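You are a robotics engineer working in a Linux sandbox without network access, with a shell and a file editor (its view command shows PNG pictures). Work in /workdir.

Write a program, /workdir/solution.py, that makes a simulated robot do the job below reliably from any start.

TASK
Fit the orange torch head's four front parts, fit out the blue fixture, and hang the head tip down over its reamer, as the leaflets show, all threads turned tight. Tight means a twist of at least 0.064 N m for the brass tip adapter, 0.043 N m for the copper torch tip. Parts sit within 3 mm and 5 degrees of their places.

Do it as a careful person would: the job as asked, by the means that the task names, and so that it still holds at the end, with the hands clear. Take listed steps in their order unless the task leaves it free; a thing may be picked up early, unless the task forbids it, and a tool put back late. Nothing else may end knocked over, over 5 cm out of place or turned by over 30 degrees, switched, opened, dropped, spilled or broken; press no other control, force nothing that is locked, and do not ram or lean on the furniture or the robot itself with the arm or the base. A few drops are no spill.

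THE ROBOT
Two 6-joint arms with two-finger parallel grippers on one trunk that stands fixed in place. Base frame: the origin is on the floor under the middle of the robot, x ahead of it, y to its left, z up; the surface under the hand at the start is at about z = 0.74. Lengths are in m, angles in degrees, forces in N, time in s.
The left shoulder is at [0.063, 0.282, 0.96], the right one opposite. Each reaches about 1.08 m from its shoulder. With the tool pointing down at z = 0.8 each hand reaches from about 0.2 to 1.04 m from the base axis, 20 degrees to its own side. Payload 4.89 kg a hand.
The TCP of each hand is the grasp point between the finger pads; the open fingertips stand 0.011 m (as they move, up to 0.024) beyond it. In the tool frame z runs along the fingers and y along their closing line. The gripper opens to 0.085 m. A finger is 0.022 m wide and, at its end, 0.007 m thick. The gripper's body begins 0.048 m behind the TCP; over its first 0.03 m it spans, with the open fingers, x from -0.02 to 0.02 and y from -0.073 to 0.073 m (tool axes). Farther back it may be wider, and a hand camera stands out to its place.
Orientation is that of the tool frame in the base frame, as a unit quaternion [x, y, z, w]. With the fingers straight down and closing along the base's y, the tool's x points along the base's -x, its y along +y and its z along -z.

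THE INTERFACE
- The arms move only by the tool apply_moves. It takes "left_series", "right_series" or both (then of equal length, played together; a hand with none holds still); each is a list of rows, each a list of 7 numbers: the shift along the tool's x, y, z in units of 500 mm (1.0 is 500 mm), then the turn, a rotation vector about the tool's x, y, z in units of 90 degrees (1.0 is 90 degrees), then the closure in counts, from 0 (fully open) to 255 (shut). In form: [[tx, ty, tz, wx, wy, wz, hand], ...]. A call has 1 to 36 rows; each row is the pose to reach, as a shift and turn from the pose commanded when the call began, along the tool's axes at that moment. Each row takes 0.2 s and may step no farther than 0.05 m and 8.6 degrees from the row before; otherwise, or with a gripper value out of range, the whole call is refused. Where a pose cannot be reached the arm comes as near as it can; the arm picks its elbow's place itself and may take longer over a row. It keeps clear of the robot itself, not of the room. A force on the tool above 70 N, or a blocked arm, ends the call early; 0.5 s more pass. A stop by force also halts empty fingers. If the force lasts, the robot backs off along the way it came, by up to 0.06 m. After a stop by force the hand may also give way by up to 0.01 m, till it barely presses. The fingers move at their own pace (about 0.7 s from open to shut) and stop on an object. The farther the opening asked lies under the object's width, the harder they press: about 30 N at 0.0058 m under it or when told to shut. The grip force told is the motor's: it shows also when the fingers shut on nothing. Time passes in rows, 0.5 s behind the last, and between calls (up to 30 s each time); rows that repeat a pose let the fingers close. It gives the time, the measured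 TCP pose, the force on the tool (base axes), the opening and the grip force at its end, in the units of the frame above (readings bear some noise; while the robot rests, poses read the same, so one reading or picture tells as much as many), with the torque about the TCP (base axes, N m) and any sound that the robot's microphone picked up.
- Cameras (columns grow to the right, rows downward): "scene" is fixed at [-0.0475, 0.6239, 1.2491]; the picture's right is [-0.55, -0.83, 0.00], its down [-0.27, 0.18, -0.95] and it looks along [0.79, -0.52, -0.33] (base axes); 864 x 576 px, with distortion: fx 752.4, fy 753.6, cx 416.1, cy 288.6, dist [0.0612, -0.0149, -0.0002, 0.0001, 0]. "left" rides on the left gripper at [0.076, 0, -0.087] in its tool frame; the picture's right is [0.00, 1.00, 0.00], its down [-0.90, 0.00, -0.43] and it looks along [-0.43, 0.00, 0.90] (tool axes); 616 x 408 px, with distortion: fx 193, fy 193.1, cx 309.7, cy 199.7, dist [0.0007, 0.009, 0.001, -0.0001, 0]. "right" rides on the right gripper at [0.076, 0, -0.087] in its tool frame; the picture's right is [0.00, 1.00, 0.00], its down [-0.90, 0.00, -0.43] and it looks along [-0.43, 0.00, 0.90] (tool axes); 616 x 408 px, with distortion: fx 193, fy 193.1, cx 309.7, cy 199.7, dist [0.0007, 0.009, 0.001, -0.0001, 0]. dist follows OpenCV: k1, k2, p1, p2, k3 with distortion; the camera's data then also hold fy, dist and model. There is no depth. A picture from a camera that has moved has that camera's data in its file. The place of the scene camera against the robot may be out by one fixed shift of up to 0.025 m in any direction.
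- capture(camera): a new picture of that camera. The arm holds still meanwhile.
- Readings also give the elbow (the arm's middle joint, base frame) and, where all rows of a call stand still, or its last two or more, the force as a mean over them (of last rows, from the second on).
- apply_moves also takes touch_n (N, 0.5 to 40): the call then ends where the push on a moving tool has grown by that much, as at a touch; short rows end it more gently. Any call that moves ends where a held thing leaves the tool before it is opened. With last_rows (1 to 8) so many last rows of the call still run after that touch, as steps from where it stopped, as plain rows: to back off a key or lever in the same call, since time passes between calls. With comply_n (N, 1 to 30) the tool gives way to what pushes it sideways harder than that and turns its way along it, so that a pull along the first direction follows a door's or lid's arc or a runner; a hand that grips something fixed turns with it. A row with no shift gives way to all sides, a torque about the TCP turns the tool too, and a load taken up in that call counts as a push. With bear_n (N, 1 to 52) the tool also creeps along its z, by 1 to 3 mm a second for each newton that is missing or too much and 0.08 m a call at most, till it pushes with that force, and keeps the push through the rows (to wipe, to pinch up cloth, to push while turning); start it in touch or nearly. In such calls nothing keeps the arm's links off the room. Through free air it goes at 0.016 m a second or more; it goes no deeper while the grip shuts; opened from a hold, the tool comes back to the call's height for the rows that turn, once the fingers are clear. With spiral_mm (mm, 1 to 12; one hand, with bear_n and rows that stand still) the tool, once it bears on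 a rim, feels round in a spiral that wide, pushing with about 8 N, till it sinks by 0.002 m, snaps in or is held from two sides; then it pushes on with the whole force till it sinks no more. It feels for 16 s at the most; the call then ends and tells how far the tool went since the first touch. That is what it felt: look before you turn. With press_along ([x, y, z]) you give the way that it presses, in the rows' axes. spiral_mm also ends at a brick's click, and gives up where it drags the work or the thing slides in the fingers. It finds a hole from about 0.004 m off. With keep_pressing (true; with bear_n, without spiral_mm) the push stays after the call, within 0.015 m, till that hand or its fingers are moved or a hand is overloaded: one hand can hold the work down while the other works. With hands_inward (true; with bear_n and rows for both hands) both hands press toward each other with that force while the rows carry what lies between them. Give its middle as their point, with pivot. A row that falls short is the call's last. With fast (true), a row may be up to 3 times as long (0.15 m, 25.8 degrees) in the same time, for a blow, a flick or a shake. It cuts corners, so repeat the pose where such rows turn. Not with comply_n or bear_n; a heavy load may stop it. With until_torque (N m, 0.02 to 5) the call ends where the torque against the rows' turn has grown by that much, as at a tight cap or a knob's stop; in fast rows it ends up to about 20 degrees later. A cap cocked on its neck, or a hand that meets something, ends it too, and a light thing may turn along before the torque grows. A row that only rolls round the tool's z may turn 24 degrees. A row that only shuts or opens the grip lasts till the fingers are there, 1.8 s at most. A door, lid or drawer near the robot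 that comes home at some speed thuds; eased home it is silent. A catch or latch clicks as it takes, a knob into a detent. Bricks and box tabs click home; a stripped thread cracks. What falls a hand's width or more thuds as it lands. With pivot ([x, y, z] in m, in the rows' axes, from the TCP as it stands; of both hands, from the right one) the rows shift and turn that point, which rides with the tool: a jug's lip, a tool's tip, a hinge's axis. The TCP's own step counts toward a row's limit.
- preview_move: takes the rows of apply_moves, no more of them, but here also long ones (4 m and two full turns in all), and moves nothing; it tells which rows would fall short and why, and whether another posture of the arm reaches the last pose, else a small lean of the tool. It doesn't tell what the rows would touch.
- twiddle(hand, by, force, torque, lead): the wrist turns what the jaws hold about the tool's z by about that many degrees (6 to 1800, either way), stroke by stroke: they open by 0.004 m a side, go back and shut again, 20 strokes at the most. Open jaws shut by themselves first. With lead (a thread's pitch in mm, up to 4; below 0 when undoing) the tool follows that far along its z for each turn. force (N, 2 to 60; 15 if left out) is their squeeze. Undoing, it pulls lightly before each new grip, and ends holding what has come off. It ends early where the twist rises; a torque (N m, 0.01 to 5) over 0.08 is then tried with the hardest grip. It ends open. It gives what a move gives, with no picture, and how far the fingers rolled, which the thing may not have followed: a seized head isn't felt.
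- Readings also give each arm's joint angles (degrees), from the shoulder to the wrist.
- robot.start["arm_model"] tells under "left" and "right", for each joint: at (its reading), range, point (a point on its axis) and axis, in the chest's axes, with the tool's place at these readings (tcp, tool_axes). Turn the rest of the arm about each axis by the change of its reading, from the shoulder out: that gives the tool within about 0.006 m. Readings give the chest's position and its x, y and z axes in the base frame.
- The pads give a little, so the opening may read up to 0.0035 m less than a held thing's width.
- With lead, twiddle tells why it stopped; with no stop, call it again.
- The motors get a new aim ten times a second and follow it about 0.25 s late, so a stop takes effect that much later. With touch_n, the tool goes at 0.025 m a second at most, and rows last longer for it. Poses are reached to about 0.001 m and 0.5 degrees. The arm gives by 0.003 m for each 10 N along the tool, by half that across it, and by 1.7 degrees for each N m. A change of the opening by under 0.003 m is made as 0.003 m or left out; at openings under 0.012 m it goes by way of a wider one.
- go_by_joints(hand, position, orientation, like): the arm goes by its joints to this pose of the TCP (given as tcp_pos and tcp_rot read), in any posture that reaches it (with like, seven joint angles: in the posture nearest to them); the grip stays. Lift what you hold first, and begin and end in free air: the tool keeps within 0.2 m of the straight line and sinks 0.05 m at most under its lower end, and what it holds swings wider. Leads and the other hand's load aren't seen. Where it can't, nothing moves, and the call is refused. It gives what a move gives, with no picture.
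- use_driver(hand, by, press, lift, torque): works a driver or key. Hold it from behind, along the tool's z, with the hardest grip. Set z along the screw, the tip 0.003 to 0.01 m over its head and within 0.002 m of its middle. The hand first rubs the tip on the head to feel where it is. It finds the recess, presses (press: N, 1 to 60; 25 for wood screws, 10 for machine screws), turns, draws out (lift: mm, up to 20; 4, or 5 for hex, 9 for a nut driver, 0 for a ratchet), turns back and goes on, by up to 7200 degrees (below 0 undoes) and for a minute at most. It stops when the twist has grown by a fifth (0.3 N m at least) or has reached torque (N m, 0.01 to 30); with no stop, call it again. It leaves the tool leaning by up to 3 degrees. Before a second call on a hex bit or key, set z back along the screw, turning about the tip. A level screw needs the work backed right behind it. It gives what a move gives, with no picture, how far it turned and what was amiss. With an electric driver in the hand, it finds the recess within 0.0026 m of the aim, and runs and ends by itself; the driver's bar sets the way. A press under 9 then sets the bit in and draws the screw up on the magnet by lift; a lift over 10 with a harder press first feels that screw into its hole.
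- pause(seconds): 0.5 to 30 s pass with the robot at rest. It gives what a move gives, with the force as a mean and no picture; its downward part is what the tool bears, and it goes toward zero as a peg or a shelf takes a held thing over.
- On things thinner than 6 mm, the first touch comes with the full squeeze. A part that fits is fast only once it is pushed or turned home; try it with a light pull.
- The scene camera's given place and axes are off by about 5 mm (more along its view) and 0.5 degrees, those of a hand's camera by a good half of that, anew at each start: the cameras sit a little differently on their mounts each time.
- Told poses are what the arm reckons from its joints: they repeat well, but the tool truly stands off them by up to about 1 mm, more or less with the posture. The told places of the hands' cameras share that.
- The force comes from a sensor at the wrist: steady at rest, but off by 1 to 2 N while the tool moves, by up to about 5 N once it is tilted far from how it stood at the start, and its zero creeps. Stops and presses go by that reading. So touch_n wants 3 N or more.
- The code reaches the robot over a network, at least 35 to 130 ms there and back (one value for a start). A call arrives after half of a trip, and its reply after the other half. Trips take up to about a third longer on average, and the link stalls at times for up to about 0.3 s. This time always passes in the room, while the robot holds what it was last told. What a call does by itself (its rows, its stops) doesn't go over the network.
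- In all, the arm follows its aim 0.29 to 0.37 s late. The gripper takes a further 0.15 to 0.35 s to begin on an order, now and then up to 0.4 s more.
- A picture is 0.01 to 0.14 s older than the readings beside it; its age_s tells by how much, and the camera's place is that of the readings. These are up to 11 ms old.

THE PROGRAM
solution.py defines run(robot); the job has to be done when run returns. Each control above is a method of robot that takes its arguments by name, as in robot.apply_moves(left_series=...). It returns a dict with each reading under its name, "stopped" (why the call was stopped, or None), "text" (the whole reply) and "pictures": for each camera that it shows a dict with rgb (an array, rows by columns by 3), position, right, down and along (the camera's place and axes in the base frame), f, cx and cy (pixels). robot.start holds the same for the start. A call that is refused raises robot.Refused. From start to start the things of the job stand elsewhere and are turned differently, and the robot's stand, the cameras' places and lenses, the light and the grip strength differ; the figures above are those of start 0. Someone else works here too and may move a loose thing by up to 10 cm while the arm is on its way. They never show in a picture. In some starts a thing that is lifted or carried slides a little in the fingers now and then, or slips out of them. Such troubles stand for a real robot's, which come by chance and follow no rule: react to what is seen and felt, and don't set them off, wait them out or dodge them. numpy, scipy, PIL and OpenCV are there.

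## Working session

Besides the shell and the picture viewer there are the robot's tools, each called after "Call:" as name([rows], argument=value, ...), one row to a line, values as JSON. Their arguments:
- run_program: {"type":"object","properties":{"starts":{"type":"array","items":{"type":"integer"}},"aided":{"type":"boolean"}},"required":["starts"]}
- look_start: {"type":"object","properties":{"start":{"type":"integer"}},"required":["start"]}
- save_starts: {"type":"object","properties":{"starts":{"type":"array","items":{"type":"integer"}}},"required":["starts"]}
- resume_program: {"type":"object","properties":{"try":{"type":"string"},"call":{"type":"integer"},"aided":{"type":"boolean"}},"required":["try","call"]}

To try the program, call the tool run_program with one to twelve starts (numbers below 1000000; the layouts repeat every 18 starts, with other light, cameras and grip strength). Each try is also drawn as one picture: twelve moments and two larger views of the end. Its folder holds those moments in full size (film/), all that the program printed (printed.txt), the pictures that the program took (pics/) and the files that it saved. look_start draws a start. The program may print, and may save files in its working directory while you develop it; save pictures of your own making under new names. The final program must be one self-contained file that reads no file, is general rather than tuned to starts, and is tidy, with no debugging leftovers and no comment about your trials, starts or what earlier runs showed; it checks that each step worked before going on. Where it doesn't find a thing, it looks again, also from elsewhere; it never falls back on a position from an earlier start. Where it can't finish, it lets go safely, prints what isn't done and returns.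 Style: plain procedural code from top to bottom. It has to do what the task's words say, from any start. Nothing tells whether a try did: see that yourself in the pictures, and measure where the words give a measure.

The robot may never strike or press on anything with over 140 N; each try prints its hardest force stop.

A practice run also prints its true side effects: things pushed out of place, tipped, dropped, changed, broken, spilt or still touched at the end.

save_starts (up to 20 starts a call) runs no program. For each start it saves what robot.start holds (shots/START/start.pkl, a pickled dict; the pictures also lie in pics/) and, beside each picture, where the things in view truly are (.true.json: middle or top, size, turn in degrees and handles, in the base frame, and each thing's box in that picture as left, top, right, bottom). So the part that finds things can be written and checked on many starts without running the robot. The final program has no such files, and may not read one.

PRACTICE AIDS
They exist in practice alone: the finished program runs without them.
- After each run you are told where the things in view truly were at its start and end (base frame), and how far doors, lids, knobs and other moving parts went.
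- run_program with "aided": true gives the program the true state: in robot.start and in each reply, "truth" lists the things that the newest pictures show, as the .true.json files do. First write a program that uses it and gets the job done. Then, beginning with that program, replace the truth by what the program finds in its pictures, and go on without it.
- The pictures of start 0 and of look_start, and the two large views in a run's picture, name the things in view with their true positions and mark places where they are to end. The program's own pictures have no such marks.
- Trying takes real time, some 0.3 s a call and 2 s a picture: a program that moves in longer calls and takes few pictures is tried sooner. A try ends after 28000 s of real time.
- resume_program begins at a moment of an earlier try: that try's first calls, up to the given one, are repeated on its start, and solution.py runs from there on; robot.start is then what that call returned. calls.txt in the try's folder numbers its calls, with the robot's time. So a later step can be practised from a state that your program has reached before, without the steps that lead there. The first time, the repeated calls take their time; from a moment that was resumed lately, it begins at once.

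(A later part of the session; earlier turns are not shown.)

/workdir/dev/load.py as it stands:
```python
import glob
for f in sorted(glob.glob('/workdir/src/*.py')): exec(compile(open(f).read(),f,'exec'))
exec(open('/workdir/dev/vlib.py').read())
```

```bash
cd /workdir && for d in runs/0{18,20,21,22,23}_*; do [ -f $d/log.txt ] && awk -v d=$d '/^MARK/{k=$2} p&&!/bear_n/{print d, k, $0; p=0} /bear_n/{p=1}' $d/log.txt; done | grep -v "n5 .*g0 $" | cut -c1-200; echo; awk '/^MARK/{k=$2} p&&!/bear_n/{print k, $0; p=0} /bear_n/{p=1; print k,$0}' runs/022_start10[0-3]/log.txt | cut -c1-200; cat src/d_move.py | sed -n 1,80p
```

```text
runs/018_start4 diffuser    #158 t458  l n5 [0.575, 0.1358, 1.015] F[-0.5, -1.2, 1.4] w14.4 g0 stopped in row 4 (left hand): the held thing left the tool
runs/020_start27 diffuser    #140 t403  l n5 [0.776, 0.1345, 1.015] F[-0.2, 0.3, -0.7] w2.1 g0 stopped in row 4 (left hand): the held thing left the tool
runs/020_start34 diffuser    #114 t329  l n5 [0.7251, 0.0853, 1.0172] F[-0.3, 0.2, -0.6] w15.5 g0 stopped in row 4 (left hand): the held thing left the tool
runs/020_start37 spray    #364 t917  l n5 [0.6996, -0.0608, 0.8842] F[0.3, 0.5, 0.3] w24.0 g0 stopped in row 4 (left hand): the held thing left the tool
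runs/021_start22 diffuser    #245 t693  l n5 [0.5752, 0.1347, 1.0334] F[0.8, 0.0, -0.6] w15.6 g0 stops so far: 7, the hardest at 86 N
runs/021_start22 nozzle    #319 t930  l n5 [0.5749, 0.1351, 1.0686] F[1.2, -0.3, -0.8] w13.3 g0 stops so far: 7, the hardest at 86 N
runs/021_start22 spray    #594 t1402  l n5 [0.5999, -0.0613, 0.9025] F[0.5, 0.3, -0.7] w24.5 g0 stops so far: 7, the hardest at 86 N
runs/021_start28 spray    #350 t931  l n5 [0.7009, 0.0379, 0.8873] F[0.1, -0.4, -0.1] w23.5 g0 stopped in row 4 (left hand): the held thing left the tool
runs/022_start105 spray    #239 t708  r n5 [0.651, -0.1614, 0.8837] F[0.7, -0.9, 0.0] w24.5 g0 stopped in row 4 (right hand): the held thing left the tool
runs/023_start40 spray    #345 t955  r n5 [0.5993, -0.0612, 0.8866] F[0.6, 0.1, 0.4] w23.9 g0 stopped in row 4 (right hand): the held thing left the tool
runs/023_start41 diffuser    #238 t611  l n5 [0.6752, 0.0853, 1.019] F[-0.5, -0.5, -0.9] w16.1 g0 stopped in row 5 (left hand): the held thing left the tool
runs/023_start44 diffuser    #158 t414  l n5 [0.4245, 0.1853, 1.013] F[0.2, -1.0, -0.3] w12.8 g0 stopped in row 4 (left hand): the held thing left the tool
runs/023_start47 diffuser    #173 t469  l n5 [0.7259, 0.185, 1.0316] F[-0.1, -0.6, -0.5] w15.6 g0 heard: thud
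runs/023_start55 spray    #308 t900  l n5 [0.7014, -0.0611, 0.8849] F[-0.4, -0.4, 0.0] w24.1 g0 stopped in row 4 (left hand): the held thing left the tool

diffuser    #90 t280 {'bear_n': 22} l n10 [0.6749, 0.2351, 0.9885] F[-2.1, 0.4, 21.5] w16.1 g2 heard: snap
diffuser    #91 t281  l n5 [0.6748, 0.2356, 1.0332] F[0.6, 0.0, -0.4] w15.5 g0 
nozzle    #139 t467 {'bear_n': 22} l n10 [0.675, 0.2353, 1.0248] F[-2.2, 0.5, 22.6] w13.6 g0 heard: snap
nozzle    #140 t469  l n5 [0.6744, 0.2357, 1.0693] F[0.5, -0.5, -0.4] w13.3 g0 
spray    #195 t598 {'bear_n': 22} l n10 [0.6995, 0.0381, 0.8601] F[-2.6, 1.1, 20.4] w25.1 g2 heard: snap
spray    #196 t599  l n5 [0.6991, 0.0391, 0.9049] F[0.6, -0.1, 0.1] w23.6 g0 
diffuser    #134 t402 {'bear_n': 22} l n10 [0.7254, 0.1845, 0.9879] F[-3.2, 0.6, 21.8] w16.0 g2 heard: snap
diffuser    #135 t404  l n5 [0.725, 0.1834, 1.0308] F[-0.2, -0.3, -0.7] w15.6 g0 
nozzle    #205 t632 {'bear_n': 22} l n10 [0.7249, 0.1835, 1.0242] F[-2.2, 1.6, 23.0] w14.0 g2 heard: snap
nozzle    #206 t634  l n5 [0.725, 0.1839, 1.0672] F[-0.5, -1.0, -0.8] w13.6 g0 
spray    #285 t825 {'bear_n': 22} r n10 [0.7497, -0.011, 0.8595] F[-4.4, -2.7, 22.7] w24.4 g2 heard: snap
spray    #286 t826  r n5 [0.7496, -0.0112, 0.903] F[0.3, -0.4, -0.8] w24.0 g0 
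diffuser    #111 t359 {'bear_n': 22} l n10 [0.7745, 0.1344, 0.987] F[0.0, 1.0, 21.5] w16.4 g2 heard: snap
diffuser    #112 t360  l n5 [0.7747, 0.1353, 1.03] F[0.4, 0.6, -0.4] w14.8 g0 
nozzle    #165 t571 {'bear_n': 22} l n10 [0.7745, 0.1346, 1.0231] F[0.4, 1.0, 22.8] w14.0 g0 heard: snap
nozzle    #166 t573  l n5 [0.7741, 0.1345, 1.0667] F[-0.1, 0.3, -0.2] w13.5 g0 
spray    #235 t725 {'bear_n': 22} r n10 [0.8009, -0.061, 0.8596] F[-4.1, -1.7, 22.4] w24.7 g1 heard: snap
spray    #236 t727  r n5 [0.8006, -0.061, 0.9025] F[0.2, 0.8, -0.1] w23.9 g0 
diffuser    #140 t401 {'bear_n': 22} l n10 [0.6751, 0.2352, 0.9879] F[-2.6, 0.3, 20.6] w15.6 g1 heard: snap
diffuser    #141 t403  l n5 [0.6751, 0.2355, 1.0334] F[-0.2, -0.3, 0.8] w15.1 g0 
nozzle    #190 t587 {'bear_n': 22} l n10 [0.6755, 0.2346, 1.0241] F[-3.3, 0.9, 23.5] w13.7 g1 heard: snap
nozzle    #191 t588  l n5 [0.6748, 0.2352, 1.0689] F[0.3, -0.1, 1.3] w13.2 g0 
spray    #250 t703 {'bear_n': 22} r n10 [0.7005, 0.0395, 0.8594] F[-4.7, -2.2, 19.3] w24.8 g2 heard: snap
spray    #251 t705  r n5 [0.6999, 0.039, 0.9035] F[-0.1, -0.1, -1.2] w23.2 g0 


# ---------------------------------------------------------------- clearance

TRUNK = [(pose([0, 0, 0.4]), np.array([0.15, 0.55, 0.4])), (pose([0, 0, 0.6]), np.array([0.12, 0.6]))]
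ROOMY = 0.03


def fingertip(width):
    """How far the fingertips stand beyond the TCP at this opening."""
    return np.sqrt(0.0575 ** 2 - (0.037 - (WIDEST - width) / 2) ** 2) - 0.033


def chain(start, end, radius, count):
    """A row of balls, each as x, y, z and radius."""
    return np.c_[np.linspace(start, end, count), np.full(count, radius)]


@functools.cache
def finger_balls(width):
    inner, tip = width / 2, fingertip(width)
    rows = []
    for x in (-0.009, 0, 0.009):
        rows.append(chain([x, inner + 0.002, tip - 0.002], [x, inner + 0.002, tip - 0.036], 0.002, 7))
        rows.append(chain([x, inner + 0.0055, tip - 0.002], [x, inner + 0.012, tip - 0.036], 0.002, 7))
    one = np.vstack(rows)
    return np.vstack([one, one * [1, -1, 1, 1]])


@functools.cache
def body_balls(width):
    inner, tip = width / 2, fingertip(width)
    rows = []
    for x in (-0.008, 0.008):
        rows.append(chain([x, inner + 0.012, tip - 0.042], [x, inner + 0.025, tip - 0.052], 0.007, 3))
        rows.append(chain([x, inner + 0.025, tip - 0.052], [x, 0.058, -0.085], 0.008, 6))
        rows.append(chain([1.5 * x, inner + 0.009, tip - 0.046], [1.5 * x, 0.013, -0.077], 0.008, 6))
    one = np.vstack(rows)
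    return np.vstack([one, one * [1, -1, 1, 1],
                      chain([0, -0.02, -0.085], [0, 0.02, -0.085], 0.026, 3),
                      chain([0, 0, -0.105], [0, 0, -0.26], 0.044, 8),
                      chain([0.082, 0, -0.1], [0.082, 0, -0.1], 0.032, 1),
                      chain([0.045, 0, -0.13], [0.065, 0, -0.12], 0.022, 2)])


def arm_balls(hand, joints):
    arm = arms[hand]
    points, across = arm["points"], arm["axes"][1]
    frames = link_frames(hand, joints)
    wrist = arm["tool"][:3, 3] - arm["tool_length"] * arm["tool"][:3, 2]
    inner_elbow = points[2] + across * (across @ (points[1] - points[2]))
    links = [(1, points[1], inner_elbow, 0.062, 8), (2, inner_elbow, points[2], 0.065, 3),
             (2, points[2], points[3], 0.054, 12), (2, points[3], points[3], 0.066, 1),
             (2, points[3] + 0.02 * unit(points[3] - points[4]), points[4], 0.047, 6),
             (3, points[4] + 0.02 * unit(points[4] - wrist), wrist, 0.047, 5)]
    return np.vstack([chain(into_base(frames[k], a), into_base(frames[k], b), radius, count)
                      for k, a, b, radius, count in links])


def placed(frame, balls):
    return np.c_[into_base(frame, balls[:, :3]), balls[:, 3]]


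def lowest(frame, balls):
    return np.min(into_base(frame, balls[:, :3])[:, 2] - balls[:, 3])


def distance_to(solid, points):
    """Signed distance to a box (three half sizes) or a cylinder (radius and half length)."""
    frame, half = solid
    x, y, z = np.abs(frame[:3, :3].T @ (points - frame[:3, 3]).T)
    over = np.array([np.sqrt(x * x + y * y), z] if len(half) == 2 else [x, y, z]) - half[:, None]
    return np.linalg.norm(np.maximum(over, 0), axis=0) + np.minimum(over.max(0), 0)


def gaps(balls, solids):
    """The distance from the balls to each solid, as far as it is less than roomy."""
    middle = balls[:, :3].mean(0)
    reach = np.max(np.linalg.norm(balls[:, :3] - middle, axis=1) + balls[:, 3]) + ROOMY
    return np.array([min(ROOMY, np.min(distance_to(solid, balls[:, :3]) - balls[:, 3]))
```

```bash
cd /workdir && sed -n 80,260p src/d_move.py
```

```text
    return np.array([min(ROOMY, np.min(distance_to(solid, balls[:, :3]) - balls[:, 3]))
                     if math.dist(solid[0][:3, 3], middle) - math.hypot(*solid[1]) < reach else ROOMY for solid in solids])


@functools.cache
def hand_balls(*widths):
    return np.vstack([balls(width) for width in widths for balls in (finger_balls, body_balls)])


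def travelling_balls(load):
    """The hand with its load or, if empty, at any opening."""
    if load is None:
        return hand_balls(0, WIDEST / 2, WIDEST)
    return np.vstack([hand_balls(load["width"]), placed(load["grip"], hull_of(load["kind"]))])


def parking_pose(hand):
    return pose([0.4, 0.52 if hand == "left" else -0.52, TABLE + 0.38], FINGERS_DOWN)


def parked_solids(hand):
    """One box round an arm that waits in its parking pose."""
    tool = parking_pose(hand)
    balls = np.vstack([placed(tool, hand_balls(WIDEST)), arm_balls(hand, joints_for(hand, tool))])
    frame = pose(axes=turn(UP, angle_about(UP, EX, tool[:3, 3] - arms[hand]["points"][0])))
    low, high = (pick(into_frame(frame, balls[:, :3]) + side * balls[:, 3:], 0) for pick, side in ((np.min, -1), (np.max, 1)))
    return [(frame @ pose((low + high) / 2), (high - low) / 2)]


def gaps_at(hand, tool, balls, solids, spare=0.02):
    """The clearances of the arm and of balls that ride on the tool, with room to spare from the robot itself.

    They are below zero if the pose is out of reach.
    """
    joints, own = joints_for(hand, tool), TRUNK + arms[other(hand)]["parked"]
    if joints is None:
        return np.full(len(solids + own), -1.0)
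    arm, balls = arm_balls(hand, joints)[-19:] + [0, 0, 0, 0.008], placed(tool, balls)
    return np.r_[np.minimum(gaps(balls, solids), gaps(arm, solids)), gaps(np.vstack([arm, balls]) + [0, 0, 0, spare], own)]


def obstacles(*without):
    """All that stands in the way, but for the given parts."""
    return world["furniture"] + part_solids(*without)


def part_solids(*without):
    return [solid for part in world["parts"] if part["frame"] is not None and not any(part is one for one in without)
            for solid in solids_of(part["kind"], part["frame"])]


# ---------------------------------------------------------------- moving

def note(reply):
    latest.update(reply)
    world["clicked"] = world["clicked"] or "snap" in reply["text"] or "click" in reply["text"]
    return reply


def closure_for(width):
    return float(np.clip(255 * (1 - width / WIDEST), 0, 255))


def follow(robot, hand, way, width=None, **options):
    """Take the tool through the poses of a way; returns the last reply."""
    if width is not None:
        arms[hand]["closure"] = closure_for(width)
    for first in range(0, len(way), 36):
        start = tool_pose(hand)
        changes = [difference(start, tool) for tool in way[first:first + 36]]
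        rows = [[*map(float, change[:3] / 0.5), *map(float, change[3:] / (np.pi / 2)), arms[hand]["closure"]]
                for change in changes]
        reply = note(robot.apply_moves(**{hand + "_series": rows}, **options))
        if reply["stopped"]:
            break
        if "out of reach" in reply["text"] and math.dist(tool_pose(hand)[:3, 3], nudged(start, changes[-1])[:3, 3]) > 0.004:
            raise Stuck("the %s arm could not get there" % hand)
    return reply


def swing(hand, start, end):
    """Poses from start to end with all joints turning evenly, or None if either is out of reach."""
    first, last = joints_for(hand, start), joints_for(hand, end)
    if first is None or last is None:
        return None
    count = len(straight(start, end))
    while True:
        way = [pose_at(hand, first + (last - first) * k / count) for k in range(1, count)] + [end]
        if all(len(straight(a, b, 0.045, 7.8)) == 1 for a, b in zip([start] + way, way)):
            return way
        count += 1 + count // 6


def drawn_in(hand, tool, distance):
    """A pose that is far out, brought nearer to the shoulder."""
    outward = (tool[:3, 3] - arms[hand]["points"][1]) * [1, 1, 0]
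    return shifted(tool, -unit(outward) * distance * (np.linalg.norm(outward) > 0.5))


def find_way(hand, start, end, solids, load):
    """A clear way between two poses: up, across above the loose things, and down."""
    balls = travelling_balls(load)
    ends = [(tool, max(-0.02, gaps_at(hand, tool, balls, solids, 0).min())) for tool in (start, end)]
    least = min(0.004, ends[0][1] - 0.001, ends[1][1] - 0.001)
    far = np.linalg.norm((end - start)[:2, 3]) > 0.03
    best, best_cost = None, np.inf
    for back in (0.0, 0.08, 0.16):
        for clearance in (0.0, 0.07, 0.135, 0.19, 0.25, 0.3, 0.36, 0.44)[2 * far:]:
            rise, fall = (shifted(drawn_in(hand, tool, back), UP * max(0, TABLE + clearance - lowest(tool, balls)))
                          for tool in (start, end))
            across = swing(hand, rise, fall)
            if across is None:
                continue
            way = straight(start, rise) + across + straight(fall, end)
            cost = plain = 0.01 * len(way)
            for tool in way:
                clear = gaps_at(hand, tool, balls, solids, 0).min()
                wanted = min(ROOMY, *(there + 0.2 * remoteness(tool, near) for near, there in ends))
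                cost += np.inf if clear < least else max(0, wanted - clear) / max(clear, 0.002)
                if cost >= best_cost:
                    break
            if cost < plain + 0.2:
                return way
            if cost < best_cost:
                best, best_cost = way, cost
    return best


def pass_along(robot, hand, way, width=None):
    """Follow a way on which the hand should meet nothing."""
    if way is None:
        raise Trouble("there is no clear way for the %s hand" % hand)
    stopped = follow(robot, hand, way, width)["stopped"]
    if stopped:
        raise (Trouble if "left the tool" in stopped else Stuck)(stopped)


def way_to(hand, goal):
    return find_way(hand, tool_pose(hand), goal, obstacles(), arms[hand]["load"])


def mishaps_near(hand, tool):
    """How often things have gone wrong for the hand in about this pose."""
    return sum(remoteness(there, tool) < reach for there, reach in arms[hand]["mishaps"])


def go_to(robot, hand, goal, width=None):
    """Go to a pose by a clear way; if the arm gets stuck, come back that way."""
    start, way = tool_pose(hand), way_to(hand, goal)
    try:
        pass_along(robot, hand, way, width)
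    except Stuck:
        arms[hand]["mishaps"].append((goal, 0.06))
        back = way[:np.argmin([remoteness(tool_pose(hand), tool) for tool in way])][::-1] + [start]
        follow(robot, hand, straight(tool_pose(hand), back[0]) + back[1:])
        raise


def park(robot, hand):
    if np.linalg.norm(difference(tool_pose(hand), parking_pose(hand))) > 0.05:
        go_to(robot, hand, parking_pose(hand))


def travel(robot, hand, goal, width=None):
    park(robot, other(hand))
    go_to(robot, hand, goal, width)


def shift_by(robot, hand, shift, step=0.02):
    pass_along(robot, hand, straight(tool_pose(hand), shifted(tool_pose(hand), shift), step))


def set_opening(robot, hand, width):
    follow(robot, hand, [tool_pose(hand)], width)
```

```bash
cd /workdir && cat src/a_base.py | sed -n 1,208p; sed -n 215,261p src/b_shapes.py
```

```text
import functools
import itertools
import math

import cv2
import numpy as np
from scipy import ndimage
from scipy.spatial.transform import Rotation

HANDS = ("left", "right")
MM = 0.001
EX, EY, UP = np.eye(3)
FINGERS_DOWN = np.diag([-1.0, 1.0, -1.0])
WIDEST = 0.085
WRIST_FOLD = 149
TABLE = 0.74

latest = {}
arms = {}
world = {}


class Trouble(Exception):
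    """A step did not work out."""


class Stuck(Trouble):
    """An arm did not get where it was sent."""


class Lost(Trouble):
    """A thing cannot be found, however long it is looked for."""


# ---------------------------------------------------------------- poses

def unit(v):
    return v / np.maximum(np.linalg.norm(v, axis=-1, keepdims=True), 1e-12)


def turn(axis, degrees):
    return Rotation.from_rotvec(np.asarray(axis, float) * np.radians(degrees)).as_matrix()


def pose(place=(0, 0, 0), axes=np.eye(3)):
    matrix = np.eye(4)
    matrix[:3, :3] = axes
    matrix[:3, 3] = place
    return matrix


def inverse(frame):
    return pose(-frame[:3, :3].T @ frame[:3, 3], frame[:3, :3].T)


def into_base(frame, points):
    return np.asarray(points, float) @ frame[:3, :3].T + frame[:3, 3]


def into_frame(frame, points):
    return (np.asarray(points, float) - frame[:3, 3]) @ frame[:3, :3]


def shifted(frame, shift):
    return pose(frame[:3, 3] + shift, frame[:3, :3])


def nudged(frame, change):
    """The frame shifted and turned along its own axes."""
    return frame @ pose(change[:3], Rotation.from_rotvec(change[3:]).as_matrix())


def difference(start, end):
    """Shift and rotation vector from one frame to another, in the first one's axes."""
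    step = inverse(start) @ end
    return np.r_[step[:3, 3], Rotation.from_matrix(step[:3, :3]).as_rotvec()]


def remoteness(start, end):
    """How far a hand has to move from one pose to another, its turn included."""
    return np.linalg.norm(difference(start, end) * [1, 1, 1, 0.1, 0.1, 0.1])


def angle_between(a, b):
    return np.degrees(np.arccos(np.clip(unit(a) @ unit(b), -1, 1)))


def angle_about(axis, a, b):
    """Signed angle in degrees from a to b, both square to the axis."""
    return np.degrees(np.arctan2(np.sum(np.cross(a, b) * axis, -1), np.sum(a * b, -1)))


def tilt_of(frame):
    return angle_between(frame[:3, 2], UP)


def lying(frame):
    return 30 < tilt_of(frame) < 150


def spun(frame, degrees):
    return frame @ pose(axes=turn(UP, degrees))


def wrapped(degrees, period=360.0):
    return (degrees + period / 2) % period - period / 2


def tool_axes(yaw, pitch=0.0):
    """Fingers down, turned by yaw and leaning by pitch away from the camera's side."""
    return turn(UP, yaw) @ turn(EY, -pitch) @ FINGERS_DOWN


def straight(start, end, step=0.04, degrees=7.5):
    """Poses along the straight way from start to end, without the start."""
    change = difference(start, end)
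    count = int(max(1, np.ceil(np.linalg.norm(change[:3]) / step),
                    np.ceil(np.degrees(np.linalg.norm(change[3:])) / degrees)))
    return [nudged(start, change * k / count) for k in range(1, count + 1)]


# ---------------------------------------------------------------- the arms

def learn_arms(start):
    """Take the arms' joints and the cameras' mounts from the start's readings."""
    chest = pose(start["chest position"], np.array(start["chest axes"]).T)
    real = [0, 1, 3, 4, 5, 6]
    for hand in HANDS:
        model = start["arm_model"][hand]
        points = into_base(chest, np.array(model["point"])[real])
        axes = unit(np.array(model["axis"])[real] @ chest[:3, :3].T)
        tool = chest @ pose(model["tcp"], Rotation.from_matrix(np.array(model["tool_axes"]).T).as_matrix())
        arms[hand] = {
            "at": np.array(model["at"])[real], "range": np.array(model["range"])[real],
            "points": points, "axes": axes, "tool": tool,
            "tool_length": (tool[:3, 3] - points[4]) @ tool[:3, 2],
            "offset": np.zeros(3), "correction": np.eye(4), "closure": 0, "load": None, "mishaps": [],
        }
        arms[hand]["mount"] = inverse(tool_pose(hand)) @ told_camera(start["pictures"][hand])


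def told_camera(picture):
    axes = np.array([picture["right"], picture["down"], picture["along"]], float).T
    return pose(picture["position"], Rotation.from_matrix(axes).as_matrix())


def tool_pose(hand):
    return pose(latest[hand + "_tcp_pos"] + arms[hand]["offset"], Rotation.from_quat(latest[hand + "_tcp_rot"]).as_matrix())


def other(hand):
    return HANDS[1 - HANDS.index(hand)]


def link_frames(hand, joints):
    """How each link has moved from where the arm model has it."""
    arm = arms[hand]
    turns = Rotation.from_rotvec(arm["axes"] * np.radians(joints - arm["at"])[:, None]).as_matrix()
    frames, total = [], np.eye(4)
    for point, axes in zip(arm["points"], turns):
        total = total @ pose(point - axes @ point, axes)
        frames.append(total)
    return frames


def pose_at(hand, joints):
    return link_frames(hand, joints)[-1] @ arms[hand]["tool"]


def joints_for(hand, tool):
    """Joint angles for a tool pose in the arm's starting posture, or None if it is out of reach."""
    arm = arms[hand]
    points, axes, home = arm["points"], arm["axes"], arm["tool"]
    across = axes[1]
    wrist_home = home[:3, 3] - arm["tool_length"] * home[:3, 2]
    wrist = tool[:3, 3] - arm["tool_length"] * tool[:3, 2]
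    offset = across @ (wrist_home - points[0])
    flat = (wrist - points[0]) * [1, 1, 0]
    if np.linalg.norm(flat) < abs(offset) + 0.08:
        return None
    ahead = unit((wrist_home - points[0] - offset * across) * [1, 1, 0])
    first = angle_about(axes[0], offset * across + np.sqrt(flat @ flat - offset ** 2) * ahead, flat)
    back = turn(axes[0], -first)
    wrist = points[0] + back @ (wrist - points[0])
    x, z = back @ tool[:3, 0], back @ tool[:3, 2]
    if abs(across @ z) > np.cos(np.radians(14)):
        return None
    fifth_axis = unit(np.cross(across, z)) * np.sign(np.cross(across, home[:3, 2]) @ axes[4])
    bend = angle_about(across, axes[4], fifth_axis)
    bent = turn(across, bend)
    fifth = angle_about(fifth_axis, bent @ home[:3, 2], z)
    sixth = angle_about(z * np.sign(axes[5] @ home[:3, 2]), turn(fifth_axis, fifth) @ bent @ home[:3, 0], x)
    in_plane = np.eye(3) - np.outer(across, across)
    upper, fore = in_plane @ (points[2] - points[1]), in_plane @ (points[3] - points[2])
    span = in_plane @ (wrist - bent @ (wrist_home - points[3]) - points[1])
    a, b, c = np.linalg.norm([upper, fore, span], axis=1)
    if not 0.17 < c < a + b - 0.012:
        return None
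    elbow_home = angle_about(across, upper, fore)
    elbow = np.sign(elbow_home) * np.degrees(np.arccos((c * c - a * a - b * b) / (2 * a * b))) - elbow_home
    second = angle_about(across, upper + turn(across, elbow) @ fore, span)
    joints = arm["at"] + [first, second, elbow * np.sign(axes[2] @ across),
                          (bend - second - elbow) * np.sign(axes[3] @ across), fifth, sixth]
    middle = arm["range"].mean(1)
    joints = middle + wrapped(joints - middle)
    if np.any(joints < arm["range"][:, 0] + 3) or np.any(joints > arm["range"][:, 1] - 3) or abs(joints[4]) > WRIST_FOLD:
        return None
    return joints
            for a, b, c, d in ((x0, x0, y0, y1), (x1, x1, y0, y1), (x0, x1, y0, y0), (x0, x1, y1, y1))]


def fixture_solids(frame):
    """Plate, block and tray, then what stands on them."""
    posts = [(HOLDER, 34), (SPINDLE, 19), (STUD, 5), (RING, 23)] + [(peg, 10) for peg in PEGS]
    return [box_solid(frame, *PLATE), box_solid(frame, *BLOCK), box_solid(frame, *TRAY),
            box_solid(frame, FRAME[0] - 24, FRAME[0] + 24, FRAME[1] - 29, FRAME[1] + 29, FRAME[2]),
            *[(frame @ pose(np.array([x, y, top / 2]) * MM), np.array([radius, top / 2]) * MM)
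              for (x, y, top), radius in posts]]


# ---------------------------------------------------------------- the leaflets' stands (from the middle of the foot edge)

LEANING = pose((0, 0, 0), turn(EY, -62)) @ pose((0.15, 0, 0))
LEAFLET_EDGES = polygon(into_base(LEANING, oblong((0, 0, 0), 0.15, 0.21)) / MM, 12)


def leaflet_solids(frame):
    return [(frame @ LEANING @ pose((0, 0, -0.003)), np.array([0.153, 0.214, 0.006])),
            (frame @ pose((0.15, 0, 0.1), turn(EY, -22)), np.array([0.008, 0.214, 0.11]))]


# ---------------------------------------------------------------- the steps, in the leaflets' order

# Part; its seat in the fixture's frame; from how high above the seat it has to come straight down; below what height it is
# on; how far to move aside when it lands on the rim (all mm); how hard to feel for it (N). The torch is the finished head.
JOB = [
    ("head", (0, 0, 16), 12, 5.5, 1.1, 5),
    ("adapter", (0, 0, 202), 8, 5.5, 1.1, 6),
    ("diffuser", (0, 0, 202), 32, 8, 1.1, 8),
    ("tip", (0, 0, 227), 7, 5.2, 1.1, 6),
    ("nozzle", (0, 0, 187), 69, 16, 1.1, 6),
    ("reamer", (*SPINDLE[:2], 73), 14, 6, 1.1, 8),
    ("rest", (*SPINDLE[:2], 70), 42, 8, 2, 6),
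    ("spray cup", (*STUD[:2], 70), 12, 7, 1.1, 6),
    ("flask", (*RING[:2], 16), 22, 9, 1.1, 6),
    ("spatter cup", (*FRAME[:2], 16), 10, 4, 1.1, 3.5),
    *[("reserve", (*peg[:2], 16), 23, 9, 1.3, 6) for peg in PEGS],
    ("torch", (*SPINDLE[:2], 361.5), 72, 15, 3, 6),
]
# The twist (N m) to which the threads are turned, the finger opening for pressing the parts that click,
# and the part that shows where another one has to go.
THREADS = {"adapter": 0.11, "tip": 0.075}
PITCH = 1.0
CLICKS = {"diffuser": 0.0155, "nozzle": 0.0135, "spray cup": 0.024}
GUIDES = {"adapter": "head", "diffuser": "adapter", "tip": "adapter", "nozzle": "diffuser", "torch": "rest"}
```

```bash
cd /workdir && cat src/f_survey.py src/g_plan.py
```

```text
# ---------------------------------------------------------------- looking round

STATIONS = [(-120, -300), (-120, -550), (130, -550), (130, -300), (-120, 30), (-120, 270), (130, 270), (130, 30)]
EASIEST_FIRST = [*HEAVY, "spatter cup", "flask", "rest", "nozzle", "reserve", "spray cup", "reamer", "diffuser", "adapter", "tip"]


def look(robot, hand):
    return make_view(hand, robot.capture(camera=hand)["pictures"][hand])


def viewpoint(hand, spot, distance, yaw, pitch):
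    """A free pose, as near to the wanted one as may be, from which the hand's camera sees the spot."""
    changes = [(farther, swerve, lean) for farther in (0, 0.03, 0.06, 0.1, 0.15, 0.2, 0.3)
               for swerve in (0, 25, -25, 50, -50) for lean in (0, 15, -15, 30, -30, 45)]
    solids = obstacles()
    for farther, swerve, lean in sorted(changes, key=lambda c: c[0] / 0.03 + abs(c[1]) / 25 + abs(c[2]) / 15):
        away = distance + farther
        tool = pose(spot, tool_axes(yaw + swerve, pitch + lean)) @ pose([0.18 * away, 0, -away] - arms[hand]["mount"][:3, 3])
        if gaps_at(hand, tool, travelling_balls(None), solids).min() > 0.02 and not mishaps_near(hand, tool):
            return tool
    return None


def look_at(robot, spot, distance, yaw=0, pitch=0, hand=None):
    """Go and take a picture of a spot; the list is empty if the hand cannot get there."""
    hand = hand or HANDS[int(spot[1] < -0.05)]
    tool = viewpoint(hand, spot, distance, yaw, pitch)
    if tool is None or way_to(hand, tool) is None:
        return []
    try:
        travel(robot, hand, tool, 0.014)
    except Stuck:
        return []
    return [look(robot, hand)]


def look_round(robot, spot, distance, pitch=10):
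    return [view for yaw in (-100, 0, 100) for view in look_at(robot, spot, distance, yaw, pitch)]


def look_over(robot, places, distance, yaw=0, pitch=0):
    """Pictures of places on the table, given in mm in the fixture's frame."""
    return [view for place in places
            for view in look_at(robot, into_base(world["fixture"], np.r_[place, 0] * MM), distance, yaw, pitch)]


def table_solid(top):
    return world["fixture"] @ pose([0.1, 0, top - 0.2]), np.array([0.36, 1.0, 0.2])


def locate_fixture(robot):
    """Find the fixture and the leaflets from high above; returns the pictures taken."""
    world["fixture"] = pose([0.5, 0, TABLE])
    world["furniture"] = [table_solid(0.27)]
    views = [make_view(hand, robot.start["pictures"][hand]) for hand in HANDS]
    for hand in HANDS:
        shift_by(robot, hand, UP * max(0, parking_pose(hand)[2, 3] - tool_pose(hand)[2, 3]), 0.04)
    frame = find_fixture(views)
    for place in ((100, 50), (100, -200), (-50, 250), (300, 0)):
        if frame is None:
            views += look_over(robot, [place], 0.42)
            frame = find_fixture(views)
    if frame is None:
        raise Trouble("the blue fixture is nowhere to be seen")
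    world["fixture"] = frame
    world["furniture"] = [table_solid(0.27)]
    views += look_over(robot, [(50, 200), (50, -50), (50, -300), (50, -520)], 0.42, pitch=10)
    world["leaflets"] = [solid for frame in find_leaflets(views) for solid in leaflet_solids(frame)]
    return views


def calibrate(robot, hand):
    """Learn from the fixture how the hand's camera truly sits; returns the fixture's pose as this hand has it, and the pictures."""
    spot = into_base(world["fixture"], [0, -0.12 if hand == "left" else -0.17, 0.02])
    views = []
    for stations in (((100, -10), (0, 10), (-100, -10)), ((-50, -20), (50, -20), (140, 0))):
        views += [view for yaw, pitch in stations for view in look_at(robot, spot, 0.25, yaw, pitch, hand)]
        arms[hand]["correction"] = np.eye(4)
        frame, share = fit_fixture(hand, views, world["fixture"], (8, 8, 6, 5, 4, 3, 2, 1.5, 1.5, 1.5))
        if share > 0.5:
            break
    return frame, views


def easiest_first():
    return sorted(world["parts"], key=lambda part: EASIEST_FIRST.index(part["kind"]))


def survey(robot):
    """Find the fixture, the leaflets and all parts that are in sight."""
    views = locate_fixture(robot)
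    bare = [unexplained(view, world["leaflets"]) for view in views]
    tall = [world["fixture"] @ pose(UP * PLATE[4] * MM)] + search(bare, "head", spots_in(WORKPLACE)[::3], False, [])[:1]
    world["furniture"] = [table_solid(0.125)] + world["leaflets"] + [solid for frame in tall for solid in solids_of("head", frame)]
    views += look_over(robot, STATIONS[:4], 0.26)
    right_frame, right_views = calibrate(robot, "right")
    world["fixture"], left_views = calibrate(robot, "left")
    middle = np.array(STUD) * MM
    arms["right"]["offset"] = into_base(world["fixture"], middle) - into_base(right_frame, middle)
    views += right_views + left_views + look_over(robot, STATIONS[4:], 0.26)
    world["furniture"] = [table_solid(0)] + world["leaflets"] + fixture_solids(world["fixture"])
    doubtful = []
    for part in easiest_first():
        found = sightings(views, part, WORKPLACE)
        if found and found[0][1] > 0.12:
            part["frame"] = found[0][0]
        if not (found and found[0][1] > SURE and tilt_of(found[0][0]) < 20):
            doubtful.append((part, found))
    for part, found in doubtful:
        inspect(robot, part, found)


def inspect(robot, part, found):
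    """Look closely at the places where a part may be, till it is there; tells whether it was."""
    kind, passable = part["kind"], PASSABLE.get(part["kind"], 0.3)
    for pitch, least in ((15, 0.4 * passable), (-15, passable)):
        for guess in [frame for frame, score in found[:3] if score > least]:
            part["frame"], middle = guess, middle_of(kind, guess)
            views = look_round(robot, middle, 0.13 + 0.5 * length_of(kind), pitch)
            for frame, score in sightings(views, part, area_round(middle, 25 + 0.4 * length_of(kind) / MM), thorough=True)[:1]:
                if score > passable:
                    turned_right = {"tip": tip_turned_right, "reserve": reserve_turned_right}
                    part["frame"] = turned_right[kind](views, frame) if kind in turned_right and lying(frame) else frame
                    return True
    part["frame"] = None
    return False


def check_neighbours(view, part):
    """Forget the places of loose parts that a picture ought to show but does not."""
    eye = camera_of(view)[:3, 3]
    for one in world["parts"]:
        if one is not part and one["frame"] is not None and not one["seated"]:
            points = into_base(one["frame"], skin_of(one["kind"])[0])
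            if math.dist(points.mean(0), eye) < 0.3 and blocked(eye, points, obstacles(one)).mean() < 0.3:
                rest = unexplained(view, part_solids(one))
                if in_the_open(rest, project(rest, points)).mean() > 0.9 and resting_fit([rest], one["kind"], one["frame"])[1] < GONE:
                    lose(one, points.mean(0))


def found_in(robot, part, views, area, thorough):
    """Search fresh views for a part, and for others that have gone astray; tells whether it was there."""
    for view in views:
        check_neighbours(view, part)
    for one in easiest_first():
        if one["frame"] is None and (one is part or one["last"] is not None):
            inspect(robot, one, sightings(views, one, area, thorough))
    return part["frame"] is not None


def find_again(robot, part):
    """Search for a part round where it last was, then all over the table, twice; the hand keeps above its height."""
    distance = max(0.26, 0.16 + length_of(part["kind"]))
    if part["last"] is not None:
        spot = np.r_[part["last"][:2], TABLE]
        if found_in(robot, part, look_round(robot, spot, distance, 0), area_round(spot, 0.8 * distance / MM), True):
            return
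    for yaw in (0, 90):
        views = look_over(robot, STATIONS, distance, yaw) + look_over(robot, [(0, 130), (0, -130), (0, -400)], distance, -90)
        if found_in(robot, part, views, WORKPLACE, yaw > 0):
            return
    raise Lost("the %s is nowhere to be seen" % part["kind"])


# ---------------------------------------------------------------- choosing grasps

# Where the pads take a part from above: its width there and the heights on its axis, the better one first (mm).
GRIPS = {"head": (52, 76, 90), "torch": (52, 76, 90), "adapter": (12, 18, 28), "diffuser": (20, 13, 21), "tip": (10, 18.5, 24),
         "nozzle": (27, 36, 48), "reserve": (27, 36, 48), "reamer": (13.5, 32.5, 35.5), "rest": (52, 103, 111),
         "spray cup": (34, 20, 24.5), "flask": (38, 55, 63), "spatter cup": (50, 26, 33)}
# The same from the side, and for a part that stands on its head.
SIDE_GRIPS = {"head": (52, 76, 69, 88, 47, 97), "torch": (52, 78, 86, 70, 94, 47), "adapter": (12, 16, 25, 7, 34, -2),
              "diffuser": (20, 11, 18, 4, 25, -3), "tip": (10, 15, 20.5, 9.5, 26, 4), "nozzle": (27, 36, 46, 24, 54, 12),
              "reserve": (27, 36, 46, 24, 54, 12), "reamer": (24.5, 19, 23.5, 14.5, 28, 10), "rest": (52, 100, 110, 92, 119, 12),
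              "spray cup": (34, 22, 26, 18, 30), "flask": (38, 42, 56, 26, 66, 10), "spatter cup": (50, 26, 33, 19, 40, 12)}
HEADSTAND_GRIPS = {**SIDE_GRIPS, "spray cup": (22, 1.5, 0), "spatter cup": (50, 8, 15, 1), "rest": (52, 12, 100, 92)}
# How far the tool may lean from a part's axis when it takes the part to its seat, and when it sets it down on the table.
SEATING_LEANS = {"head": (45, 55, 38), "torch": (-90, -75, -105, -60)}
STANDING_LEANS = (0, -20, 20, -30, 30, -45, 45, -60, 60, -75, -90)
LAYING_LEANS = (-90, 90, -60, 60, -120, 120, -135, 135, -150, 150, -40, 40, 180)
SLANTS = (0, 18, -18, 32, -32)
# After how many degrees of spin a part's shape repeats.
PERIODS = {"head": 60, "torch": 60, "spatter cup": 180}
# How much wider than the part the fingers may open, and the drawback of each choice.
ROOMS = {0.007: 2.8, 0.012: 1.0, 0.02: 0.0}
HOVER = 0.03
LIFT = 0.035
LEEWAY = 0.012


def grasp_on(kind, frame, tool, width, to_stand):
    """A grasp, given in the part's frame, moved so that the fingers keep off the ground; returns it in the base frame."""
    fingers = finger_balls(width)
    tool = frame @ shifted(tool, UP * to_stand * max(0, 0.0035 - lowest(tool, fingers)))
    upward = np.cross(tool[:3, 1], frame[:3, 2]) if lying(frame) else UP
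    return shifted(tool, upward * max(0, lowest(frame, hull_of(kind)) + 0.002 - lowest(tool, fingers)) / upward[2])


def girths(kind, grip, width):
    """A part's widths at each millimetre of its axis that lies between the pads."""
    heights = np.arange(0.5, length_of(kind) / MM)
    x, _, z = into_base(grip, heights[:, None] * UP * MM).T
    return 2 * MM * radii_of(kind, heights[(abs(x) < 0.011) & (abs(z + 0.019 - fingertip(width)) < 0.018)])


def grasps_across(kind, frame, leans, to_stand, slanted=False):
    """All grasps across a part with these leans from its axis, each as its drawback, the tool's pose and the width.

    Slanted ones come from aside and use the very fingertips, for a part that lies against something.
    """
    for lean in leans:
        size, *heights = (HEADSTAND_GRIPS if tilt_of(frame) > 150 else SIDE_GRIPS if lean else GRIPS)[kind]
        asides = [0] if 0 < abs(lean) < 110 or kind in THREADS else [0, 0.006, -0.006]
        if lying(frame):
            spins = np.degrees(np.arctan2(frame[2, 1], frame[2, 0])) + 180 * (lean > 0) + np.array(SLANTS if slanted else [0])
        else:
            spins = range(0, 360, 90 if kind == "spatter cup" else 15)
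        for spin, (rank, height), aside in itertools.product(spins, enumerate(heights), asides):
            width = (size - 2 * CUP_STRETCH * round(np.sin(np.radians(spin)) ** 2) * (kind == "spatter cup")) * MM
            beyond = 0.0035 if slanted else max(0.008, width / 4)
            tool = pose(UP * height * MM, tool_axes(spin, lean)) @ pose([aside, 0, beyond - fingertip(width)])
            tool = grasp_on(kind, frame, tool, width, to_stand)
            firm = kind == "spatter cup" or np.sum(girths(kind, inverse(tool) @ frame, width) > 0.88 * width) >= 4
            if firm and tool[2, 2] < 0.3 and gaps(placed(tool, body_balls(width)), solids_of(kind, frame)).min() > -0.002:
                yield lean ** 2 / 1500 + 1.5 * ((rank + 1) // 2) ** 2 + 3 * bool(aside), tool, width


def grasps_endwise(kind, frame):
    """All grasps on the two ends of a lying part."""
    yaw = angle_about(UP, EY, frame[:3, 2] * [1, 1, 0])
    fingers = finger_balls(length_of(kind))
    for about, aside in itertools.product((0, 180), (0, 0.008, -0.008)):
        tool = pose(middle_of(kind, frame), tool_axes(yaw + about)) @ pose(EX * aside)
        yield 3 * bool(aside), shifted(tool, UP * (lowest(frame, hull_of(kind)) + 0.002 - lowest(tool, fingers))), length_of(kind)


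def backed(tool, distance):
    return tool @ pose(-UP * distance)


def standoff(kind, grip):
    """How far the tool has to draw back along its fingers to be well clear of a part."""
    return max(0.05, 0.05 - into_base(grip, UP * length_of(kind))[2] if grip[2, 2] < -0.85 else 0.03 + GRIPS[kind][0] * MM)


def awkwardness(hand, part, frame, grip, widths, way_up):
    """How cramped and how far out it is for the hand at a grasp, behind it and above it; infinite if it cannot be there."""
    tool, way_back, solids = frame @ inverse(grip), standoff(part["kind"], grip), obstacles(part)
    least, mishaps = ROOMY, 0
    for there in (tool, backed(tool, way_back), shifted(tool, UP * way_up), backed(tool, way_back / 2), shifted(tool, UP * way_up / 3)):
        least = np.minimum(least, gaps_at(hand, there, hand_balls(*widths), solids))
        mishaps = max(mishaps, mishaps_near(hand, there))
        if least.min() < 0.001 or mishaps > 1:
            return np.inf
    joints = joints_for(hand, tool)
    stretch = math.dist(backed(tool, arms[hand]["tool_length"])[:3, 3], arms[hand]["points"][1])
    return (np.sum(np.maximum(0.012 / least - 1, 0)) + 8 * max(0, stretch - 0.65) + abs(joints[5]) / 180
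            + abs(abs(joints[4]) - 90) / 90 + 20 * mishaps)


def best_goal(part, grasp, frames, way_up):
    """Which of these poses of a held part suits the hand best; None if none will do."""
    widths = grasp["width"], grasp["width"] + LEEWAY
    costs = [awkwardness(grasp["hand"], part, frame, grasp["grip"], widths, way_up) for frame in frames]
    return frames[int(np.argmin(costs))] if min(costs, default=np.inf) < np.inf else None


def seat_of(part):
    return world["fixture"] @ pose(part["seat"], turn(EX, 180 * (part["kind"] == "torch")))


def hover_over(goal, part, grip, at_seat):
    """The tool's pose from which a held part is lowered to its goal."""
    return shifted(goal, UP * (HOVER + at_seat * part["depth"])) @ inverse(grip)


def seat_goal(part, grasp):
    """The pose in which a held part is best put on its seat."""
    frames = [spun(seat_of(part), spin) for spin in range(0, 360, PERIODS.get(part["kind"], 15))]
    return best_goal(part, grasp, frames, part["depth"] + HOVER)


def free_spots(part):
    """The most open places on the table, other than the part's own, from where it can best go on to its seat."""
    spots = into_base(world["fixture"], level_grid(np.arange(-190, 200, 15), np.arange(-600, 350, 15), 0).reshape(-1, 3) * MM)
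    room = np.min([distance_to(solid, spots + UP * height) for solid in obstacles(part)[1:] for height in (0.01, 0.06)], 0)
    merits = np.minimum(room, 0.09) - 0.12 * np.linalg.norm(spots[:, :2] - [0.55, 0], axis=1) - (room < 0.04)
    merits -= 0.5 * (spots[:, 1] * np.sign(seat_of(part)[1, 3]) < -0.2)
    origin = part["last"] if part["frame"] is None else middle_of(part["kind"], part["frame"])
    merits -= 0.1 * (np.linalg.norm((spots - origin)[:, :2], axis=1) < 0.03)
    chosen = []
    for _ in range(5):
        chosen.append(spots[merits.argmax()])
        merits[np.linalg.norm(spots - chosen[-1], axis=1) < 0.08] = -np.inf
    return np.array(chosen)


def table_frames(kind, grip, pitch, spot):
    """The poses of a held part that rests on a spot of the table while the tool leans by pitch."""
    frames = [pose(axes=tool_axes(yaw, pitch) @ grip[:3, :3]) for yaw in range(0, 360, 20)]
    return [shifted(frame, spot - np.r_[middle_of(kind, frame)[:2], lowest(frame, hull_of(kind))]) for frame in frames]


def table_goal(part, grasp, standing, spots):
    """Where to set a held part down: upright, or else lying with its top toward the robot; None if there is no such place."""
    kind, grip = part["kind"], grasp["grip"]
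    lean = np.degrees(np.arctan2(-grip[0, 2], -grip[2, 2]))
    pitch = lean if standing else lean - np.sign(lean) * LYING_TILTS.get(kind, [90])[0]
    if abs(grip[1, 2]) > 0.5 or abs(lean) > 170:
        pitch = 0
    for spot in spots:
        frames = [frame for frame in table_frames(kind, grip, pitch, spot) if (not lying(frame) or frame[0, 2] < -0.3)
                  and gaps(placed(frame, hull_of(kind)), obstacles(part)[1:]).min() > 0.015]
        goal = best_goal(part, grasp, frames, 0.04)
        if goal is not None:
            return goal
    return None


def best_first(part, candidates):
    """The possible ones among some grasps, for either hand, from the best to the worst."""
    kind, frame = part["kind"], part["frame"]
    rated = []
    waiting = [(drawback + angle_between(tool[:3, 2], -UP) ** 2 / 1500 + 0.3 * (hand == "right"), hand, inverse(tool) @ frame, width)
               for drawback, tool, width in candidates for hand in HANDS]
    for drawback, hand, grip, width in sorted(waiting, key=lambda one: one[0]):
        while rated and rated[0]["cost"] < drawback + 0.7:
            yield rated.pop(0)
        costs = {}
        for room, penalty in ROOMS.items():
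            if np.inf not in costs:
                costs[awkwardness(hand, part, frame, grip, (width, min(width + room, WIDEST)), LIFT) + penalty] = room
        if min(costs) < np.inf:
            rated.append({"cost": drawback + min(costs), "kind": kind, "hand": hand, "grip": grip, "width": width, "room": costs[min(costs)]})
            rated.sort(key=lambda grasp: grasp["cost"])
    yield from rated


def choose_grasp(part, for_seat):
    """How to take a part: so that it can go to its seat if possible, else so that it can be stood up, or at least laid, elsewhere."""
    kind, frame, spots = part["kind"], part["frame"], free_spots(part)
    choices = [("seat", grasps_across(kind, frame, SEATING_LEANS.get(kind, (0,)) if for_seat else (), True)),
               ("stand", grasps_across(kind, frame, STANDING_LEANS, True)), ("lay", grasps_across(kind, frame, LAYING_LEANS, False))]
    if lying(frame) and length_of(kind) < WIDEST - LEEWAY:
        choices.append(("lay", grasps_endwise(kind, frame)))
    if lying(frame) and kind != "spatter cup":
        choices.append(("lay", grasps_across(kind, frame, LAYING_LEANS, False, slanted=True)))
    for purpose, candidates in choices:
        hopeless = []
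        for grasp in best_first(part, candidates):
            hand, grip = grasp["hand"], grasp["grip"]
            if any(hand == one["hand"] and np.allclose(grip[:, 2:], one["grip"][:, 2:], atol=1e-4) for one in hopeless):
                continue
            goal = seat_goal(part, grasp) if purpose == "seat" else table_goal(part, grasp, purpose == "stand", spots)
            if goal is None:
                hopeless += [grasp] * (kind not in PERIODS)
            elif find_way(hand, shifted(frame, UP * LIFT) @ inverse(grip), hover_over(goal, part, grip, purpose == "seat"),
                          obstacles(part), grasp):
                return dict(grasp, purpose=purpose)
    return None
```

```bash
cd /workdir && cat dev/layouts.py dev/ed.py /tmp/both.sh; nproc
```

```text
exec(open('/workdir/dev/load.py').read())
class R: pass
def layout_truth(s):
    T={}
    for f in sorted(glob.glob(f'/workdir/shots/{s}/pics/*.true.json')):
        d=json.load(open(f)); d=d if isinstance(d,list) else d.get('things',d)
        for t in d: T[(t['name'],tuple(t['centre']))]=t
    T=list(T.values())
    if s in RUNS:
        for t in pickle.load(open(f'/workdir/runs/{RUNS[s]}/start.pkl','rb'))[1].values():
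            if not any(u['name']==t['name'] and ('reserve' not in t['name'] or math.dist(u['centre'],t['centre'])<.01) for u in T): T.append(t)
    return T
def lying_frame(k,c,yaw,tilt,ground=TABLE):
    Rm=turn(UP,yaw)@turn(EX,tilt); F=pose(np.array(c)-Rm[:,2]*length_of(k)/2,Rm); return shifted(F,UP*(ground-lowest(F,hull_of(k))))
def at(h,T): latest[h+'_tcp_pos']=T[:3,3]; latest[h+'_tcp_rot']=Rotation.from_matrix(T[:3,:3]).as_quat()
def setup(s):
    r=R(); r.start=pickle.load(open(f'/workdir/shots/{s}/start.pkl','rb')); prepare(r)
    c=f'/workdir/shots/{s}/fx.pkl'
    if not os.path.exists(c): pickle.dump(find_fixture([make_view(h,r.start['pictures'][h]) for h in HANDS]),open(c,'wb'))
    fx=pickle.load(open(c,'rb')); fx=pose([np.round((fx[0,3]-.025)/.05)*.05+.025,np.round((fx[1,3]-.035)/.05)*.05+.035,.74]); world['fixture']=fx
    for t in layout_truth(s):
        if 'leaflet' in t['name']: world['leaflets']+=leaflet_solids(pose([*t['centre'][:2],.74],turn(UP,t['yaw']+90))@pose([-.093,0,0])); continue
        k=KIND[t['name']]; p=next(p for p in world['parts'] if p['kind']==k and p['frame'] is None)
        p['frame']=truth_frame(t) if t['tilt']<10 else lying_frame(k,t['centre'],t['yaw'],t['tilt'])
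    world['furniture']=[table_solid(0)]+world['leaflets']+fixture_solids(fx)
    for h in HANDS: at(h,parking_pose(h))
def blockers(part):
    near=[(gaps(placed(part['frame'],hull_of(part['kind']))+[0,0,0,.03],solids_of(o['kind'],o['frame'])).min(),i,o) for i,o in enumerate(world['parts']) if o is not part and o['frame'] is not None and not o['seated']]
    return [o for g,i,o in sorted(near) if g<ROOMY]
def play(p):
    line=''; k=p['kind']
    for n in range(6):
        q=p; g=choose_grasp(p,True)
        if g is None:
            for q in blockers(p):
                g=choose_grasp(q,False)
                if g: line+=' [%s]'%q['kind']; break
        if g is None: line+=' NOGRASP'; break
        q.update(g); h=q['hand']; G=q['grip']; tool=q['frame']@inverse(G); at(other(h),parking_pose(other(h)))
        w1=way_to(h,backed(tool,standoff(q['kind'],G)))
        lose(q,middle_of(q['kind'],q['frame']))
        goal=seat_goal(q,q) if q['purpose']=='seat' else table_goal(q,q,q['purpose']=='stand',free_spots(q))
        q['frame']=goal; at(h,backed(goal@inverse(G),standoff(q['kind'],G)))
        lean=round(np.degrees(np.arctan2(-G[0,2],-G[2,2]))) if abs(G[1,2])<.5 else 'END'
        line+=' %s%s%s c%.0f%s'%(h[0].upper(),'' if q['purpose']=='seat' else ' '+q['purpose'],lean or '',q['cost'],'' if w1 and way_to(h,parking_pose(h)) else ' NOWAY')
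        if q['purpose']=='seat': break
    else: line+=' LOOP'
    p['frame']=seat_of(p); p['seated']=True
    return line
def play_all(s):
    setup(s); line='%d (%s):'%(s,world['fixture'][:2,3])
    for p in world['steps']:
        k=p['kind']; t0=time.time()
        if k=='torch': p['frame']=world['steps'][0]['frame']; world['parts']=world['steps'][5:]
        if p['frame'] is None: line+=' | %s unseen'%k; continue
        if k=='head' and math.dist(p['frame'][:3,3],seat_of(p)[:3,3])<.004: p['seated']=True; continue
        r=play(p); dt=time.time()-t0
        if len(r)>5 or int(r[-1])>5 or dt>15: line+=' | '+k[:6]+r+(' %ds'%dt if dt>15 else '')
    print(line,flush=True)
if __name__=='__main__' and 'layouts' in sys.argv[0]:
    for s in sys.argv[1:]: play_all(int(s))
import glob
def sub(path, old, new, n=1):
    if len(path)==1: path=glob.glob('/workdir/src/%s_*.py'%path)[0]
    s=open(path).read(); assert s.count(old)==n,(path,old,s.count(old)); open(path,'w').write(s.replace(old,new))
def put(path, name, new):
    """replace top-level function `name`"""
    import re
    if len(path)==1: path=glob.glob('/workdir/src/%s_*.py'%path)[0]
    s=open(path).read(); m=re.search(r'^def %s\(.*?(?=^\S|\Z)'%name,s,re.S|re.M); assert m,name
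    m2=re.search(r'^\S',s[m.start()+4:].split('\n',1)[1],re.M); first=s.index('\n',m.start())+1
    end=first+m2.start() if m2 else len(s)
    new=new.strip('\n')
    open(path,'w').write((s[:m.start()]+(new+'\n\n\n' if new else '')+s[end:]).rstrip('\n')+'\n')
export OMP_NUM_THREADS=1; s=$1; shift; (python3 $s 0 "$@" > /tmp/o0 2>&1 & python3 $s 1 "$@" > /tmp/o1 2>&1; wait); cat /tmp/o0 /tmp/o1 | sort -b -k3,3 -s
2
```

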